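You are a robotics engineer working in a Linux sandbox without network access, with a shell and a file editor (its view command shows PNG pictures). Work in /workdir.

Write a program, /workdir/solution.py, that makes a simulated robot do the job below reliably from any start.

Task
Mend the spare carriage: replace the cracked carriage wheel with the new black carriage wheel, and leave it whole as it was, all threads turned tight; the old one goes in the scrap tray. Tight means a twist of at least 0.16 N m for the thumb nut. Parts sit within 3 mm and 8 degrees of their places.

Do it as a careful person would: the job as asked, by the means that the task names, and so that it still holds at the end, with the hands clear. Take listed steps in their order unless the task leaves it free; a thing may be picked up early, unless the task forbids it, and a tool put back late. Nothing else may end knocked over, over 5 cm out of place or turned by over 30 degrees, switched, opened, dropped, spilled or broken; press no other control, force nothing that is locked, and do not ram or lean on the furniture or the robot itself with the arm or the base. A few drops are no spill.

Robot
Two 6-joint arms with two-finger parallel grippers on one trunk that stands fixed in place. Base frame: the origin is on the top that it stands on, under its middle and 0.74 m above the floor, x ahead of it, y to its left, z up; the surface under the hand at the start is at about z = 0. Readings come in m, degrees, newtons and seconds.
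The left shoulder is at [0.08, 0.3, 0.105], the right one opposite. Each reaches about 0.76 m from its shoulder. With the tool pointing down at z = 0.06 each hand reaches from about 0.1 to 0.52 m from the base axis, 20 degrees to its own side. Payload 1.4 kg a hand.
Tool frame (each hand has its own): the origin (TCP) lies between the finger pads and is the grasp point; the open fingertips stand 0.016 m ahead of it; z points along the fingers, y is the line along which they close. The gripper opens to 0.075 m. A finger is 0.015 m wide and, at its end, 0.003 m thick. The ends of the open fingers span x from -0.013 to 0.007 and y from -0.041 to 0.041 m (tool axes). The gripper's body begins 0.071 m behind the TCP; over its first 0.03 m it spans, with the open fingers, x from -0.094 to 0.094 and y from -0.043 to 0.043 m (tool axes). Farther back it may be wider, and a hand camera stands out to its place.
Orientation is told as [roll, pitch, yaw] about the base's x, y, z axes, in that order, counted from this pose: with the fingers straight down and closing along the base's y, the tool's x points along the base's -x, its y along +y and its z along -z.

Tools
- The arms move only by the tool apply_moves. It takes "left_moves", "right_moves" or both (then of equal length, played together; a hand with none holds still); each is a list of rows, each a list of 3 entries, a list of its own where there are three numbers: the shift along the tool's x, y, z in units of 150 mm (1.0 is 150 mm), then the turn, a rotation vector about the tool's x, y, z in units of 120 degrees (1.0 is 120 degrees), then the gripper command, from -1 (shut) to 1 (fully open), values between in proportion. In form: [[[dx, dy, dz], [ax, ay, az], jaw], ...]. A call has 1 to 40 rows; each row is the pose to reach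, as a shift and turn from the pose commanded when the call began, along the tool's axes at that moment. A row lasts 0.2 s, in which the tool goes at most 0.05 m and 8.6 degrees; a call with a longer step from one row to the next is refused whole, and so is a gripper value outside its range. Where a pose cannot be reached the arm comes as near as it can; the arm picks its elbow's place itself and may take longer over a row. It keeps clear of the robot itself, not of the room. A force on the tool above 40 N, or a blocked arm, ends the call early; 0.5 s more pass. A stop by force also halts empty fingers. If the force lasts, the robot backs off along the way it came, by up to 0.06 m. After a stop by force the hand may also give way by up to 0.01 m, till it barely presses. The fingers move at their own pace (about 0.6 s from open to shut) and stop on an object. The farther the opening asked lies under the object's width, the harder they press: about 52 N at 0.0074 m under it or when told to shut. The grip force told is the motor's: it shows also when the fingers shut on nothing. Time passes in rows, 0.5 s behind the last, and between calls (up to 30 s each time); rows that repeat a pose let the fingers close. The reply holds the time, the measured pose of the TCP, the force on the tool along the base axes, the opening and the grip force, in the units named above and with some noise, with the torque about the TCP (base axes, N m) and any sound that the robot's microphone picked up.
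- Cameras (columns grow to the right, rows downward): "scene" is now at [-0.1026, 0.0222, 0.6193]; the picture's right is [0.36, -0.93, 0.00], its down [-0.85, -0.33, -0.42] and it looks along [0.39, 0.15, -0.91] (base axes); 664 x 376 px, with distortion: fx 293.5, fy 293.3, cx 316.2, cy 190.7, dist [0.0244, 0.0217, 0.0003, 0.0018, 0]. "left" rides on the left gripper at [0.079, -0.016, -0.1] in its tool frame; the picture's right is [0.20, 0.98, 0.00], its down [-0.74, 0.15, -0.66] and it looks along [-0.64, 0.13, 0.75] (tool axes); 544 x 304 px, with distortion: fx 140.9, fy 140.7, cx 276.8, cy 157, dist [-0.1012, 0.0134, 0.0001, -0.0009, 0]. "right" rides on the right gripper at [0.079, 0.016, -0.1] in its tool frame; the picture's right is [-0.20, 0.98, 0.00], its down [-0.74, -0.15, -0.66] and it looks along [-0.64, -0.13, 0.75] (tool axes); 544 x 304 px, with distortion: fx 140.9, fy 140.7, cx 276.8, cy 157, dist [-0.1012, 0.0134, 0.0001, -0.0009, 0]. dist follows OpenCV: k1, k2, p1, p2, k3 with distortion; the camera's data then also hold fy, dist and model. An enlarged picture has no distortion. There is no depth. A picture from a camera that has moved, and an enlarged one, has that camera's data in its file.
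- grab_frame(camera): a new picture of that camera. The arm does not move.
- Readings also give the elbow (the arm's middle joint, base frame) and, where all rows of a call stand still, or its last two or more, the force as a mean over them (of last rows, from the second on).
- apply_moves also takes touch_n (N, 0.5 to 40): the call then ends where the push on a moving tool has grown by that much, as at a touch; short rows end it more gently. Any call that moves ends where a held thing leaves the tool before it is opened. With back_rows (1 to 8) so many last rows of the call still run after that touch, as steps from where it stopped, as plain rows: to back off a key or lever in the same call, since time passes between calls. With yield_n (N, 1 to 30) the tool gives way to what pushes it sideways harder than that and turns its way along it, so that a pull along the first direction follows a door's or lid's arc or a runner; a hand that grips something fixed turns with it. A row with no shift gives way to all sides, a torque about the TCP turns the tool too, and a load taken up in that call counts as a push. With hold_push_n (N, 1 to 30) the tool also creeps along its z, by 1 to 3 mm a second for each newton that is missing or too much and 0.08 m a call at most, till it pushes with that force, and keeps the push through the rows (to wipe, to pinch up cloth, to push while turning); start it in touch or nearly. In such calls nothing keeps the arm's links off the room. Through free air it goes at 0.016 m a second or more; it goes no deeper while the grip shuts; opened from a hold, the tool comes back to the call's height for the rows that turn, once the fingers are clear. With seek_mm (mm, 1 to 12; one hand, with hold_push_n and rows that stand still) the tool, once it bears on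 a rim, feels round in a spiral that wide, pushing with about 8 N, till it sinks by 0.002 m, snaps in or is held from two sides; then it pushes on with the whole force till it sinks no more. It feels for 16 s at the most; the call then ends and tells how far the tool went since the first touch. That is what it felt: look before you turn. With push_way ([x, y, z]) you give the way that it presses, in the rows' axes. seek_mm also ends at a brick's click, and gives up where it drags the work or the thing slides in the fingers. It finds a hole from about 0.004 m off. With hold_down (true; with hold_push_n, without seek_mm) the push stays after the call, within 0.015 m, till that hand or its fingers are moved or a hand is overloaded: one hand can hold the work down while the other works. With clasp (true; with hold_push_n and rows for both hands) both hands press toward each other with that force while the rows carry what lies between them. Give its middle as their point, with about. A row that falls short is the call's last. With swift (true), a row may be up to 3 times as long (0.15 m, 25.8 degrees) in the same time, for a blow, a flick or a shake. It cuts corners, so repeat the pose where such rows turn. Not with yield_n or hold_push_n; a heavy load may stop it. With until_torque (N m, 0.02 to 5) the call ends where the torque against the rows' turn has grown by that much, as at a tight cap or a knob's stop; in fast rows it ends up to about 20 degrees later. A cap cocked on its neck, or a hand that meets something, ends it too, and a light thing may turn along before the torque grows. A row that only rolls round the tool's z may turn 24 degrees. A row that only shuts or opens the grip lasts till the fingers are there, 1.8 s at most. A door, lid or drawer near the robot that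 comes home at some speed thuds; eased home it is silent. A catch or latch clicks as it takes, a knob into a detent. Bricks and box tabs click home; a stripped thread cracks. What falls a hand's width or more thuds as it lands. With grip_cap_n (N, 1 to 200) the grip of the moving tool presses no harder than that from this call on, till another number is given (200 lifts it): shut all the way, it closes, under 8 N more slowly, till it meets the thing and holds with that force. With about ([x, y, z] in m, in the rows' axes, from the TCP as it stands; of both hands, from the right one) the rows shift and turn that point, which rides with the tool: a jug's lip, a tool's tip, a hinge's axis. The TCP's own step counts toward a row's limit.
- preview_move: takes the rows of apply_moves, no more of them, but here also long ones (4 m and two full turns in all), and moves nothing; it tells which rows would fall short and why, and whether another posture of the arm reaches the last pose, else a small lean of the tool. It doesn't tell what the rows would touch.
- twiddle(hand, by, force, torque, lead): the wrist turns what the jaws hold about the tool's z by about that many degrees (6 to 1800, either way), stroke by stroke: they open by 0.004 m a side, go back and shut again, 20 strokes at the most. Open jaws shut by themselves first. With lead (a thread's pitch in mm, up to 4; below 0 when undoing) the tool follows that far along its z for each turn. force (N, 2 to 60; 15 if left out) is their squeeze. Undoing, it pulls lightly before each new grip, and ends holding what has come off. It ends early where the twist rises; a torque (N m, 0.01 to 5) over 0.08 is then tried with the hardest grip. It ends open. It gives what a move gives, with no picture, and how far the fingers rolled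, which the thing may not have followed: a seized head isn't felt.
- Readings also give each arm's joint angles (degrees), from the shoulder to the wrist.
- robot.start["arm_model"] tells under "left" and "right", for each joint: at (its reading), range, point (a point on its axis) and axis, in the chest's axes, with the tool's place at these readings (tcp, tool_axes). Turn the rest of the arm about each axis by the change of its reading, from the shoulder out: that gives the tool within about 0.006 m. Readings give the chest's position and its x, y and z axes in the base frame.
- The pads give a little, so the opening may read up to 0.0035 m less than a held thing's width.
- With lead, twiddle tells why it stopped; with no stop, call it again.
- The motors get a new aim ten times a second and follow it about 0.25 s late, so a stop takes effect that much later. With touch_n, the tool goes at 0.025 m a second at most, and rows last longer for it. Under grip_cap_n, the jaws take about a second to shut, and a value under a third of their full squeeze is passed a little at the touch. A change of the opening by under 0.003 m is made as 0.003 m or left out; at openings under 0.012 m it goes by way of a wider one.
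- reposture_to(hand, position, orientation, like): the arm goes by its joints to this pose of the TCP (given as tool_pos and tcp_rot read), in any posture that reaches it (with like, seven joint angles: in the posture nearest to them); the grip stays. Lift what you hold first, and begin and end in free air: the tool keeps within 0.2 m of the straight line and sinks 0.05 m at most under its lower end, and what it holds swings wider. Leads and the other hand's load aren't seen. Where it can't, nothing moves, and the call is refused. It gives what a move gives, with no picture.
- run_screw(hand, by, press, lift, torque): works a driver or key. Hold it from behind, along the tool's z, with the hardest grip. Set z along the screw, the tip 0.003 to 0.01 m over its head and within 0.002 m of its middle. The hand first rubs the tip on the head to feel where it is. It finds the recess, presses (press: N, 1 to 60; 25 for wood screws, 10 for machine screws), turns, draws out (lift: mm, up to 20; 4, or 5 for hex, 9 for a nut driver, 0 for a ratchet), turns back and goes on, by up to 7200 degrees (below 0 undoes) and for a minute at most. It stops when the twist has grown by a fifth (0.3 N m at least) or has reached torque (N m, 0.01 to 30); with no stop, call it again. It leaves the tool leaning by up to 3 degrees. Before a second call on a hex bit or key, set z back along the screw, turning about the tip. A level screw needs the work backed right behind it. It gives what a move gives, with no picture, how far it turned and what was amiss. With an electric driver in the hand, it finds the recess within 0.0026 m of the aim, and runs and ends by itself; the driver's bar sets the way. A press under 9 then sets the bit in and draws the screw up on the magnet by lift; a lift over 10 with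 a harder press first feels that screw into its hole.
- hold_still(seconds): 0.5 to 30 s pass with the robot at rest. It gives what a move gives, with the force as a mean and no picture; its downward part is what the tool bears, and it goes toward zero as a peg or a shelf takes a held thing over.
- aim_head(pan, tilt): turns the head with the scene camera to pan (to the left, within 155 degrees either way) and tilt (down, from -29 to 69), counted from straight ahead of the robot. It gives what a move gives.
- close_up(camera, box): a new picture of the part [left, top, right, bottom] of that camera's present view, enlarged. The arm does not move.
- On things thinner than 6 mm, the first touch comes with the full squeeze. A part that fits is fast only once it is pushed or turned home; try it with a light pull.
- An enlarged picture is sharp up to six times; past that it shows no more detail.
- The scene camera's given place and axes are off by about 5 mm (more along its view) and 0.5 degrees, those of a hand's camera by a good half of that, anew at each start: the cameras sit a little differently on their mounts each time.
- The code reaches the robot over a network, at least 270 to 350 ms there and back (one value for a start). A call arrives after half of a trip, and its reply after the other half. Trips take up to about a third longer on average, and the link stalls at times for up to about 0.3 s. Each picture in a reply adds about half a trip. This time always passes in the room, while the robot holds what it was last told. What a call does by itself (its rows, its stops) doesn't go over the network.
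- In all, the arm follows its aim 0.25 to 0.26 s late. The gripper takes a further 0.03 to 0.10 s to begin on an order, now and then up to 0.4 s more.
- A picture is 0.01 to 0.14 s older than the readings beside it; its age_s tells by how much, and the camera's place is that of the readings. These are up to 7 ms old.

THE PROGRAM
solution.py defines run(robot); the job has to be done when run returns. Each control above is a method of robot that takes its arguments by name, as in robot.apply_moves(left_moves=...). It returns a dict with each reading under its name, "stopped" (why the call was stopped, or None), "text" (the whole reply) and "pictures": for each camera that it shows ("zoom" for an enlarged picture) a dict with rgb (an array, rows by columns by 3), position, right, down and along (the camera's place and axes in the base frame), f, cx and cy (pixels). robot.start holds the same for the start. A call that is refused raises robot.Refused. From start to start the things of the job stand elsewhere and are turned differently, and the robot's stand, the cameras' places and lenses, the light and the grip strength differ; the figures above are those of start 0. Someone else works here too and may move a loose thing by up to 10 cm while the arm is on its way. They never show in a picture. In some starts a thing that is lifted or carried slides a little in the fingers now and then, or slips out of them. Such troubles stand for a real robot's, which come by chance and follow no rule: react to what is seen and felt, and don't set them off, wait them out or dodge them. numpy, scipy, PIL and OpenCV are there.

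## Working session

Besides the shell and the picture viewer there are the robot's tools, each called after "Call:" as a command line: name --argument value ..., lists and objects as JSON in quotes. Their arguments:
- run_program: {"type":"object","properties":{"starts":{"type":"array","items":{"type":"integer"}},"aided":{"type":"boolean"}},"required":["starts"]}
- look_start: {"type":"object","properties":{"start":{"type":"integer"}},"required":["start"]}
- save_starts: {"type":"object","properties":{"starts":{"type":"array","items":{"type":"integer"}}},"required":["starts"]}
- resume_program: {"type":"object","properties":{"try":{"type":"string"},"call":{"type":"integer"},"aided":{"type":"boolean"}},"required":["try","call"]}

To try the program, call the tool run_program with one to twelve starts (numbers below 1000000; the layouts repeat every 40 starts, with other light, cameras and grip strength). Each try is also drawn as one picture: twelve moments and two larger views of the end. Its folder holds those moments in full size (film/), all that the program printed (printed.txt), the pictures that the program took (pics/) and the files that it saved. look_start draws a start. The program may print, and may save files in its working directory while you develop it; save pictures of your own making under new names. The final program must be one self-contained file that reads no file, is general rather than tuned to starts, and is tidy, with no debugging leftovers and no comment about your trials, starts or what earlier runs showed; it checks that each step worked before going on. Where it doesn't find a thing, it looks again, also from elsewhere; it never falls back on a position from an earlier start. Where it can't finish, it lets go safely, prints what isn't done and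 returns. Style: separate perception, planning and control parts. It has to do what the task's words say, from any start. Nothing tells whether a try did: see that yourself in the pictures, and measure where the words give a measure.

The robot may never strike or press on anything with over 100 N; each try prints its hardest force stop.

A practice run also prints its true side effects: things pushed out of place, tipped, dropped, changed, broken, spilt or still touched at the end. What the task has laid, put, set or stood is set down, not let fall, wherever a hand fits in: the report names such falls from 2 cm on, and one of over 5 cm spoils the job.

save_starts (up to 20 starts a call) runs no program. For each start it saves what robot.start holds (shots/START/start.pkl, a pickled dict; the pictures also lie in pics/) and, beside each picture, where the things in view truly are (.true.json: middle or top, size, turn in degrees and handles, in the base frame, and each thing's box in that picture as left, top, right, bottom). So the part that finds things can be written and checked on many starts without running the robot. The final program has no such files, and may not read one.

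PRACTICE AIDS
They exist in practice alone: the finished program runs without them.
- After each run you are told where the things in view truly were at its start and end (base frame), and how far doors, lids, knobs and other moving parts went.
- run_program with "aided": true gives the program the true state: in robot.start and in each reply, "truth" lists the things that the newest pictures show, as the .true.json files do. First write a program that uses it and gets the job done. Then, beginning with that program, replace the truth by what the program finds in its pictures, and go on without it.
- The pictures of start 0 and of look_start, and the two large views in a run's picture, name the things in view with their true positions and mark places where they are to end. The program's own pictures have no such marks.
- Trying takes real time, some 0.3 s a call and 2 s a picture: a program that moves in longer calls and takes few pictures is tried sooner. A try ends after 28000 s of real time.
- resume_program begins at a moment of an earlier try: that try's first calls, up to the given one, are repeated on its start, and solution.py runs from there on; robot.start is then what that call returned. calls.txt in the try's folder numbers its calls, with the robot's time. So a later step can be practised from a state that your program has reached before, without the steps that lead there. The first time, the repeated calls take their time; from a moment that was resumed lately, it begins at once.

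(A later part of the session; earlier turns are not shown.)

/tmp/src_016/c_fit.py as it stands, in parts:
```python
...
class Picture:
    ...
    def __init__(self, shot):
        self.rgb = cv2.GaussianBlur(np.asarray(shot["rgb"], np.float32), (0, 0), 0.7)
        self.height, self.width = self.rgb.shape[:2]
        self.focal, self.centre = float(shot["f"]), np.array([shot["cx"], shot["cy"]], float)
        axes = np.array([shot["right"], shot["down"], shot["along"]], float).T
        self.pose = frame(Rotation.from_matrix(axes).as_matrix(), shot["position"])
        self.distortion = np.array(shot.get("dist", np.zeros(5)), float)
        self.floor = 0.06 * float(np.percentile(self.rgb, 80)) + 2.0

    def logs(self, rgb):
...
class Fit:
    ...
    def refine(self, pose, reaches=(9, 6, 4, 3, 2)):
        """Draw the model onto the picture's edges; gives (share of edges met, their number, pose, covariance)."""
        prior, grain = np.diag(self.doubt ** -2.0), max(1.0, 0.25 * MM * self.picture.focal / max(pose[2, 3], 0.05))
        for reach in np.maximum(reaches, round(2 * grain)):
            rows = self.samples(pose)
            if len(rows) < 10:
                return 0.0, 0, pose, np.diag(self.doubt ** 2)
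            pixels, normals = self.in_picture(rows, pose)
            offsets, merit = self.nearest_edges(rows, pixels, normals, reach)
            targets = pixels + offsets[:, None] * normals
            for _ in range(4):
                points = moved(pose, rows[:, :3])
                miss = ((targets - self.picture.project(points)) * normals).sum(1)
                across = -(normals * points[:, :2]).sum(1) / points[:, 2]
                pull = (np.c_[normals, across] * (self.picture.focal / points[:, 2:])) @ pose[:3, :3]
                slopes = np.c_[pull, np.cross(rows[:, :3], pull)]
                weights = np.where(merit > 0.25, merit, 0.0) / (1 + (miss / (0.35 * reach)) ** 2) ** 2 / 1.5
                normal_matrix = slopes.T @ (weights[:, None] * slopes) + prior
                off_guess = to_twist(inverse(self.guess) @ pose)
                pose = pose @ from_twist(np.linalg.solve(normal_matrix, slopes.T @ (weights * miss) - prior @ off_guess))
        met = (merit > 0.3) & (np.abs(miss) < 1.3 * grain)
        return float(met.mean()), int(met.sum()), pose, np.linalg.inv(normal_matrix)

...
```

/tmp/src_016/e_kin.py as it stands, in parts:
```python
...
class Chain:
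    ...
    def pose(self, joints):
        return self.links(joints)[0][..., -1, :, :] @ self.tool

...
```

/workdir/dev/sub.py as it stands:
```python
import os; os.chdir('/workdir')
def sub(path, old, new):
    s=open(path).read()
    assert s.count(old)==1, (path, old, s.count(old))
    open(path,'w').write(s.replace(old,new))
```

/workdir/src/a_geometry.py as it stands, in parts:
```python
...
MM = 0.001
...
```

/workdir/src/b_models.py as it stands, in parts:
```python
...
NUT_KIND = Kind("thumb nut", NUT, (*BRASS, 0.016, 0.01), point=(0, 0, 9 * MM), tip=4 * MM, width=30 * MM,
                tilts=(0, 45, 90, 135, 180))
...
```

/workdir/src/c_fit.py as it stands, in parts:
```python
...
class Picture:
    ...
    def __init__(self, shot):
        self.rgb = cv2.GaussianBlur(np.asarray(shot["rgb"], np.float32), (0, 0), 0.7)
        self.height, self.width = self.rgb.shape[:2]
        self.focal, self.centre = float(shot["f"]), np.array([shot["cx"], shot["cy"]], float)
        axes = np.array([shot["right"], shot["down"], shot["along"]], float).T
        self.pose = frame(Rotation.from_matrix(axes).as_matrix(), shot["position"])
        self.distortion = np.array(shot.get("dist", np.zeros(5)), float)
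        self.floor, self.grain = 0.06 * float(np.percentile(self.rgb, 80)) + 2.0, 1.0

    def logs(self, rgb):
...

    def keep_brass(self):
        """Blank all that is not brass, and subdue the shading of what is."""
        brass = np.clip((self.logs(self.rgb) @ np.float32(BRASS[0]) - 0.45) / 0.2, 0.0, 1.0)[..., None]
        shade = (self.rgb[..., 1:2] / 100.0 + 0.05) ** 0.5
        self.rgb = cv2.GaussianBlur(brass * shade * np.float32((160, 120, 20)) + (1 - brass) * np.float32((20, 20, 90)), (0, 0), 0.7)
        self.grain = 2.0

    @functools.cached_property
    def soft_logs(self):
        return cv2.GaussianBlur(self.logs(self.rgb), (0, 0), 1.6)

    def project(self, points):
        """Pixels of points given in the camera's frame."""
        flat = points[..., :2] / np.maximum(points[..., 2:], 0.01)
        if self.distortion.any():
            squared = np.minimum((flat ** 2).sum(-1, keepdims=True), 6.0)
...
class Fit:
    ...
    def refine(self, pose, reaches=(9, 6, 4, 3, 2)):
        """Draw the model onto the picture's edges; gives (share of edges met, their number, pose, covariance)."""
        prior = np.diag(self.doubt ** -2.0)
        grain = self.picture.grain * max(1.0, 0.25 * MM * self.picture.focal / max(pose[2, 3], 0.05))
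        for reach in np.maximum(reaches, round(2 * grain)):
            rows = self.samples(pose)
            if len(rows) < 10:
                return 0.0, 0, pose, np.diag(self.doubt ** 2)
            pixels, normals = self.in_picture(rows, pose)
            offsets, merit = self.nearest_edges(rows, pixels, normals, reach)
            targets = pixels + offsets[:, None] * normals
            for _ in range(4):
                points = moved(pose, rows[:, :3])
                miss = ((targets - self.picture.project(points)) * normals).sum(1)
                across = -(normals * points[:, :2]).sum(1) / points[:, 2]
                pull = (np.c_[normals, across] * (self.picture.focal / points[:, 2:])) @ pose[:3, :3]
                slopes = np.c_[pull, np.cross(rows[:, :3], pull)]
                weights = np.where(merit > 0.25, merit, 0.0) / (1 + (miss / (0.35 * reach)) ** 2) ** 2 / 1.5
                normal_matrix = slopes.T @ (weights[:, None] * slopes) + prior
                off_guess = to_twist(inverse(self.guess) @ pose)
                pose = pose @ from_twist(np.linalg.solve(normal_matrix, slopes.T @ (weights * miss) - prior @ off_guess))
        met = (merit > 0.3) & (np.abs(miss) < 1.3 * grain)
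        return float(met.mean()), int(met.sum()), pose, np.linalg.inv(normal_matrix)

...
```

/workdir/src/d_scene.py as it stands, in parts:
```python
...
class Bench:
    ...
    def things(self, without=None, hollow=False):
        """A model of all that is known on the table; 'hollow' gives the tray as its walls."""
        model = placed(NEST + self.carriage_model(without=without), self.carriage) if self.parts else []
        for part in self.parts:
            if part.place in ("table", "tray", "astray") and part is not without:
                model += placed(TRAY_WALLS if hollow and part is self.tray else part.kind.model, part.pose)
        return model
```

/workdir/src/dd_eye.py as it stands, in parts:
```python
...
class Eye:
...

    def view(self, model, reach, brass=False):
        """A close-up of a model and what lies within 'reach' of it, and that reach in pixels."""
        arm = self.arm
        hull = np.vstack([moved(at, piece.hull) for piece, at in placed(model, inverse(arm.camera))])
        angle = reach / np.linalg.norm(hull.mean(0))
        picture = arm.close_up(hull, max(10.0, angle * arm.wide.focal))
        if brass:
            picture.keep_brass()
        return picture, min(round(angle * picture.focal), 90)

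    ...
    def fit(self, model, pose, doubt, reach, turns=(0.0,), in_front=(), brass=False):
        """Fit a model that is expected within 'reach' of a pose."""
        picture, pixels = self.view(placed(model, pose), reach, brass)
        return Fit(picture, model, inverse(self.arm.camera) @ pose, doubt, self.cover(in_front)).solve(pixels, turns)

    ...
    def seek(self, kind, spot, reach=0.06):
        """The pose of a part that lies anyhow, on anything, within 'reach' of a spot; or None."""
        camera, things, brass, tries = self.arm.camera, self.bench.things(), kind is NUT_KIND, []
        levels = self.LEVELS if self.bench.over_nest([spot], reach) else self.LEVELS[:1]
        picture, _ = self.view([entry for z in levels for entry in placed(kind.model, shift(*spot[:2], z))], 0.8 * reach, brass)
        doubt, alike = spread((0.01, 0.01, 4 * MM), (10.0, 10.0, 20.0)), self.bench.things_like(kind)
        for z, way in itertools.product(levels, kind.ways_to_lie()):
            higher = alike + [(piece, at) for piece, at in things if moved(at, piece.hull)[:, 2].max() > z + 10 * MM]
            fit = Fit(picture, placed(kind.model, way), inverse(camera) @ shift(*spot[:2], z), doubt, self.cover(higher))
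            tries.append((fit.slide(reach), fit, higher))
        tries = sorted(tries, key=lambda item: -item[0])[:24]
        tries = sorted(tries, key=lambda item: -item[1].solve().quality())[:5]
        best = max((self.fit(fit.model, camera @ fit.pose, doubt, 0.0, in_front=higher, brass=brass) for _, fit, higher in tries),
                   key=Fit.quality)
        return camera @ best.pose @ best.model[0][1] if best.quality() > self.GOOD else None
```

View /tmp/m.png

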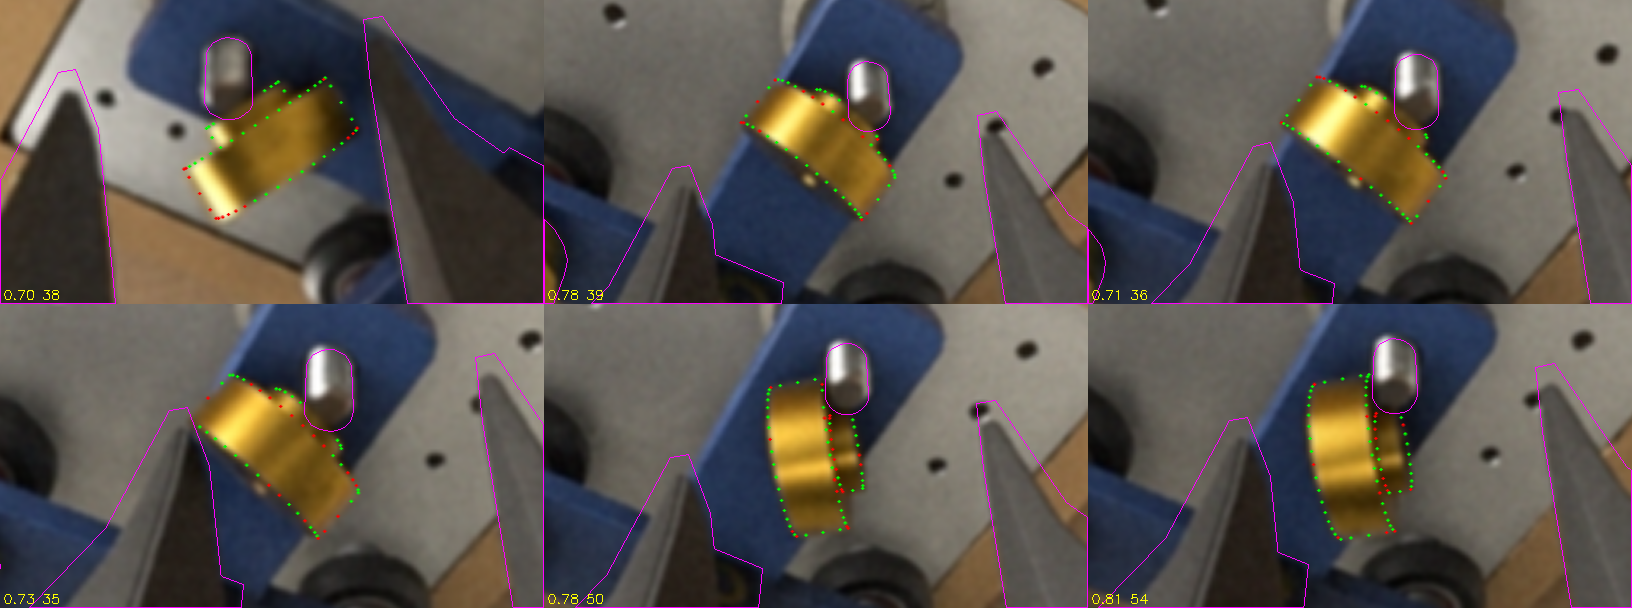

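```bash
cd /workdir && cat > /tmp/e2.py <<'EOF'
from sub import sub
import re
s=open('src/c_fit.py').read()
a=s.index('    def keep_brass'); b=s.index('    @functools.cached_property')
open('src/c_fit.py','w').write(s[:a]+s[b:])
sub('src/c_fit.py', """        self.floor, self.grain = 0.06 * float(np.percentile(self.rgb, 80)) + 2.0, 1.0
""", """        self.floor = 0.06 * float(np.percentile(self.rgb, 80)) + 2.0
""")
sub('src/c_fit.py', """        prior = np.diag(self.doubt ** -2.0)
        grain = self.picture.grain * max(1.0, 0.25 * MM * self.picture.focal / max(pose[2, 3], 0.05))
""", """        prior, grain = np.diag(self.doubt ** -2.0), max(1.0, 0.25 * MM * self.picture.focal / max(pose[2, 3], 0.05))
""")
s=open('src/dd_eye.py').read()
s=s.replace(", brass=False","").replace("""        if brass:
            picture.keep_brass()
""","").replace(", brass=brass","").replace("reach, brass)","reach)").replace("camera, things, brass, tries = self.arm.camera, self.bench.things(), kind is NUT_KIND, []","camera, things, tries = self.arm.camera, self.bench.things(), []")
open('src/dd_eye.py','w').write(s)
EOF
PYTHONPATH=/workdir/dev python3 /tmp/e2.py && grep -n brass src/*.py; sed -n 1,400p runs/016_start124/log.txt | grep -n "" | sed -n '/top plate(carriage/,$p' | head -60 | cut -c1-200; cat dev/t6.py
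```

```text
src/b_models.py:13:    "brass": ((0.6, 0.4, -1.0), 0.5),
src/b_models.py:155:                    Drum(14.65 * MM, 3.8 * MM, NUT_HEIGHT, "brass", top, glare=0.45))
201: 191  442.7  > remove  top plate(carriage 0.0)
202: 191  442.7    > rest right
203: 191  442.7    > take left top plate(carriage 0.0) T(cost 0.9 lean 5 end [350.0 450.0 0.0 h27 t0.0])
204: 191  442.7      > close_in left top plate(carriage 0.0) [31.2 0.0 27.5 h180 t5.0] -44.23
205: 191  442.7        > travel left [412.8 204.3 106.5 h136 t5.0] 0.037
206: 191  442.7          > rise left 0.0172 0.005
207: 194  450.4        fit carriage 0.96 267 d [ 1.1  3.5 -0.3] [ 0.4 -0.4 -0.6] sd [0.1 0.1 0.3] [0.2 0.3 0.1]
208: 196  452.6        fit carriage 0.97 265 d [-0.2  0.3  0.5] [ 0.1 -0.1  0. ] sd [0.1 0.1 0.2] [0.2 0.3 0.1]
209: 197  457.5        settled [-0.9  0.2 -0. ] [ 0.   0.1 -0.1] sag [ 0.  -0.3 -0.   0.   0.   0. ]
210: 199  458.8      fit topplate 0.99 107 d [ 1.6 -0.2 -1.3] [-0.4 -0.7 -0.6] sd [0.2 0.1 0.5] [0.3 0.7 0.2]
211: 200  458.8      fit carriage 0.96 164 d [ 1.3 -0.6 -0.1] [ 0.1  0.7 -0.2] sd [0.1 0.1 0.3] [0.4 0.6 0.1]
212: 200  458.8      height 72.0 read 70.0
213: 202  461.6      fit carriage 0.97 165 d [ 1.5 -1.   0.5] [ 0.1  0.7 -0.2] sd [0.1 0.1 0.3] [0.4 0.6 0.1]
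214: 202  461.6      height 76.8 read 75.4
215: 202  461.6      pulled True tool [412.1 204.1 76.9 h135 t5.0] F [1.5, -0.3, -1.2] T 0.0 o 19.6
216: 203  465.1      !! STOP apply_moves stopped in row 11 (left hand): the held thing left the tool; the commanded pose is now the measured one
217: 203  465.1  !! TROUBLE stopped in row 11 (left hand): the held thing left the tool; the commanded pose is now the measured one
218: 203  465.1  > recover left
219: 205  467.5  > recover right
220: 205  467.5  > remove  top plate(lost 0.0)
221: 205  467.5    > rest left
222: 205  467.5      > travel left [326.9 294.2 354.9 h177 t51.5] 0.075
223: 208  474.1    > rest right
224: 213  478.3    examine top plate [ 390. -117.    0.] 0.38 64 [409.4 -142.3 0.0 h-130 t0.0]
225: 218  484.8    examine top plate [ 393. -117.    0.] 0.36 60 [408.4 -144.6 0.0 h-130 t0.0]
226: 221  488.7    examine top plate [ 393. -117.    0.] 0.37 62 [409.6 -143.3 0.0 h-131 t0.0]
227: 228  497.7    examine top plate [ 390. -117.    0.] 0.38 62 [387.4 -101.8 0.0 h138 t0.0]
228: 230  502.6    > travel left [156.2 49.5 354.6 h108 t51.5]
229: 234  509.6    examine top plate [ 396. -117.    0.] 0.39 64 [409.8 -141.9 0.0 h-131 t0.0]
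230: 234  509.6    > rest left
231: 234  509.6      > travel left [327.0 294.3 354.9 h177 t51.6] 0.075
232: 235  516.9    > travel right [148.7 -55.7 350.0 h-110 t50.0]
233: 238  523.5    > rest right
234: 238  523.5      > travel right [319.8 -295.1 350.0 h-179 t50.0] 0.075
235: 239  528.4  !! TROUBLE the top plate is not found
236: 239  528.4  > recover left
237: 239  528.4  > recover right
238: 239  528.4  > remove  top plate(lost 0.0)
239: 239  528.4    > rest left
240: 239  528.4    > rest right
241: 244  532.7    examine top plate [ 390. -117.    0.] 0.37 62 [409.3 -142.1 0.0 h-131 t0.0]
242: 251  541.4    examine top plate [ 393. -117.    0.] 0.37 62 [409.5 -142.8 0.0 h-131 t0.0]
243: 258  550.2    examine top plate [ 390. -117.    0.] 0.39 64 [387.6 -101.7 0.0 h138 t0.0]
244: 260  554.2    > travel left [156.2 49.5 354.6 h108 t51.5]
245: 264  561.3    examine top plate [ 396. -117.    0.] 0.36 59 [409.4 -140.6 0.0 h-130 t0.0]
246: 264  561.3    > rest left
247: 264  561.3      > travel left [327.0 294.3 354.9 h177 t51.6] 0.075
248: 265  568.6    > travel right [148.7 -55.7 350.0 h-110 t50.0]
249: 268  575.3    > rest right
250: 268  575.3      > travel right [319.8 -295.1 350.0 h-179 t50.0] 0.075
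251: 269  580.3  !! TROUBLE the top plate is not found
252: 269  580.3  > recover left
253: 269  580.3  > recover right
254: 269  580.3  > remove  top plate(lost 0.0)
255: 269  580.3    > rest left
256: 269  580.3    > rest right
257: 274  584.5    examine top plate [ 390. -117.    0.] 0.37 62 [409.4 -142.2 0.0 h-131 t0.0]
258: 281  593.3    examine top plate [ 393. -120.    0.] 0.36 60 [409.6 -143.0 0.0 h-131 t0.0]
259: 288  602.2    examine top plate [ 390. -117.    0.] 0.38 64 [387.1 -123.1 0.0 h-130 t0.0]
260: 290  607.1    > travel left [156.2 49.5 354.6 h108 t51.5]
"""offline planner test on saved starts"""
from lib import *
class R: pass
def truth_bench(s):
    st=pickle.load(open(f'../shots/{s}/start.pkl','rb'))
    T=[t for c in ('scene','left','right') for t in json.load(open(f'../shots/{s}/pics/000_{c}.true.json'))['things']]
    r=R(); r.start=st; job=Job(r); b=job.bench
    top=[t for t in T if t['name']=='top plate'][0]
    b.set_carriage(upright([*top['centre'][:2],0],top['yaw']+90)@shift(.002),0)
    w=[t for t in T if t['name'][0]=='b' and t['centre'][2]<.01]; tr=[t for t in T if t['name']=='scrap tray' and 'centre' in t]
    if w: b.new_wheel.place,b.new_wheel.pose='table',upright([*w[0]['centre'][:2],0])
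    if tr: b.tray.place,b.tray.pose='table',upright([*tr[0]['centre'][:2],0],tr[0]['yaw']+(90 if tr[0]['size'][0]<tr[0]['size'][1] else 0))
    pic=Picture(st['pictures']['scene'])
    job.overviews=[Overview(pic,pic.pose,[e for w in job.workers for e in w.arm.chain.body(w.arm.joints)])]; job.map_room()
    job.workers.sort(key=lambda worker: np.linalg.norm(b.carriage[:2, 3] - worker.arm.chain.foot))
    return job
def lean_of(g): return round(float(np.degrees(np.arctan2(g[0,2],-g[2,2]))))
if __name__=='__main__':
  for s in map(int,sys.argv[1:]):
    job=truth_bench(s); b=job.bench; t0=time.time(); out=[]
    for step,part in job.steps():
        place={'remove':'table','scrap':'tray','install':'carriage'}[step.__name__]
        txt=''
        if part.kind is NUT_KIND and place=='table':
            k=job.workers[0].planner(part).strokes(); txt='S-- ' if k is None else f'S{k.lean}/{k.high-k.low:.0f} '
        if part.place=='lost' or (place=='tray' and b.tray.place=='lost'): out.append('??'); part.place=place if place!='tray' else 'lost'; continue
        ts=[job.plan_transfer(part,place,w,job.workers[0]) for w in (job.workers if part.kind in (NEW_WHEEL_KIND,CRACKED_WHEEL_KIND) else job.workers[:1])]
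        out.append(txt+'|'.join('--' if t is None else f'{lean_of(t.grip)}:{t.cost:.1f}' for t in ts))
        ts=[t for t in ts if t]
        part.place=place
        if ts: part.pose=ts[0].end
        elif place!='carriage': part.place='lost'
    print(s,job.workers[0].arm.side,f'{time.time()-t0:.0f}s',', '.join(out),flush=True)
```

```bash
cd /workdir && diff /tmp/src_016/dd_eye.py src/dd_eye.py | head -90; grep -h "lift .* believed" runs/016_start102/log.txt | awk '{printf "%s/%s ", $4,$6}'
```

```text
10a11
>     LEVELS = np.array([4.0, 20.0, 34.0, 51.0, 63.0]) * MM
15,16c16,17
<     def fit(self, model, pose, doubt, reach, turns=(0.0,), in_front=()):
<         """Fit a model that is expected within 'reach' of a pose."""
---
>     def view(self, model, reach):
>         """A close-up of a model and what lies within 'reach' of it, and that reach in pixels."""
18,19c19
<         to_camera = inverse(arm.camera)
<         hull = np.vstack([moved(at, piece.hull) for piece, at in placed(model, to_camera @ pose)])
---
>         hull = np.vstack([moved(at, piece.hull) for piece, at in placed(model, inverse(arm.camera))])
22,23c22,32
<         cover = placed(make_hand(arm.opening), inverse(arm.mount)) + placed(in_front, to_camera)
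<         return Fit(picture, model, to_camera @ pose, doubt, cover).solve(min(round(angle * picture.focal), 90), turns)
---
>         return picture, min(round(angle * picture.focal), 90)
> 
>     def cover(self, in_front):
>         """The hand and other things that hide the view, in the camera's frame."""
>         arm = self.arm
>         return placed(make_hand(arm.opening), inverse(arm.mount)) + placed(in_front, inverse(arm.camera))
> 
>     def fit(self, model, pose, doubt, reach, turns=(0.0,), in_front=()):
>         """Fit a model that is expected within 'reach' of a pose."""
>         picture, pixels = self.view(placed(model, pose), reach)
>         return Fit(picture, model, inverse(self.arm.camera) @ pose, doubt, self.cover(in_front)).solve(pixels, turns)
47,50c56,59
<         top = moved(pose, kind.model[0][0].hull)[:, 2].max()
<         feet = moved(self.bench.carriage, np.c_[POSTS, np.full(3, top)])
<         return [entry for foot in feet if top < POST_TOP and np.linalg.norm(foot[:2] - pose[:2, 3]) < kind.radius
<                 for entry in placed(make_post(POST_TOP - top), shift(*foot))]
---
>         model = placed(kind.model, inverse(self.bench.carriage) @ pose)
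>         tops = [(post, height_round(model, post)) for post in POSTS]
>         return [entry for post, top in tops if 0.0 < top < POST_TOP
>                 for entry in placed(make_post(POST_TOP - top), self.bench.carriage @ shift(*post, top))]
57,63c66,72
<     def lift_of(self, nut):
<         """How far a nut stands over its seat."""
<         self.carriage(unsure=nut)
<         pose = self.part(NUT_KIND, self.bench.pose_of(nut), spread((0.4 * MM, 0.4 * MM, 4 * MM), (2.0, 2.0, 0.01)))
<         if pose is None:
<             raise Trouble("the thumb nut is not seen on its post")
<         return pose[2, 3] - NUT_SEAT
---
>     def lift_of(self, part):
>         """How far a part stands over its seat; None if it is not seen on its post."""
>         seat = self.bench.pose_of(part)
>         pose = self.part(part.kind, seat, spread((0.4 * MM, 0.4 * MM, 4 * MM), (2.0, 2.0, 0.01 if part.kind.round else 1.0)))
>         if pose is None or np.linalg.norm((pose - seat)[:2, 3]) > 2.5 * MM or tilt(pose) > 10.0:
>             return None
>         return pose[2, 3] - part.seat[2, 3]
85a95,116
> 
>     def follow(self, part):
>         """Measure a part that lies astray; False if it is not seen there."""
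>         pose = self.part(part.kind, part.pose, spread(6 * MM, (6.0, 6.0, 0.01 if part.kind.round else 4.0)), 10 * MM)
>         part.pose = part.pose if pose is None else pose
>         return pose is not None
> 
>     def seek(self, kind, spot, reach=0.06):
>         """The pose of a part that lies anyhow, on anything, within 'reach' of a spot; or None."""
>         camera, things, tries = self.arm.camera, self.bench.things(), []
>         levels = self.LEVELS if self.bench.over_nest([spot], reach) else self.LEVELS[:1]
>         picture, _ = self.view([entry for z in levels for entry in placed(kind.model, shift(*spot[:2], z))], 0.8 * reach)
>         doubt, alike = spread((0.01, 0.01, 4 * MM), (10.0, 10.0, 20.0)), self.bench.things_like(kind)
>         for z, way in itertools.product(levels, kind.ways_to_lie()):
>             higher = alike + [(piece, at) for piece, at in things if moved(at, piece.hull)[:, 2].max() > z + 10 * MM]
>             fit = Fit(picture, placed(kind.model, way), inverse(camera) @ shift(*spot[:2], z), doubt, self.cover(higher))
>             tries.append((fit.slide(reach), fit, higher))
>         tries = sorted(tries, key=lambda item: -item[0])[:24]
>         tries = sorted(tries, key=lambda item: -item[1].solve().quality())[:5]
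>         best = max((self.fit(fit.model, camera @ fit.pose, doubt, 0.0, in_front=higher) for _, fit, higher in tries),
>                    key=Fit.quality)
>         return camera @ best.pose @ best.model[0][1] if best.quality() > self.GOOD else None
-0.05/0.0 2.944/2.5 5.282/5.247 6.906/7.164 7.228/7.219 0.788/0.0 3.033/2.5 5.028/4.872 8.456/7.056 0.287/0.0 2.583/2.5 5.415/4.898 6.948/6.888 7.492/7.219 6.965/5.625 4.945/4.22 3.08/2.508 1.311/0.719 1.229/0.815 6.051/5.625 4.467/3.763 2.321/2.04 0.26/0.106 0.53/0.0 5.866/5.625 4.35/3.671 2.581/1.935 0.583/0.183 0.583/0.183 
```

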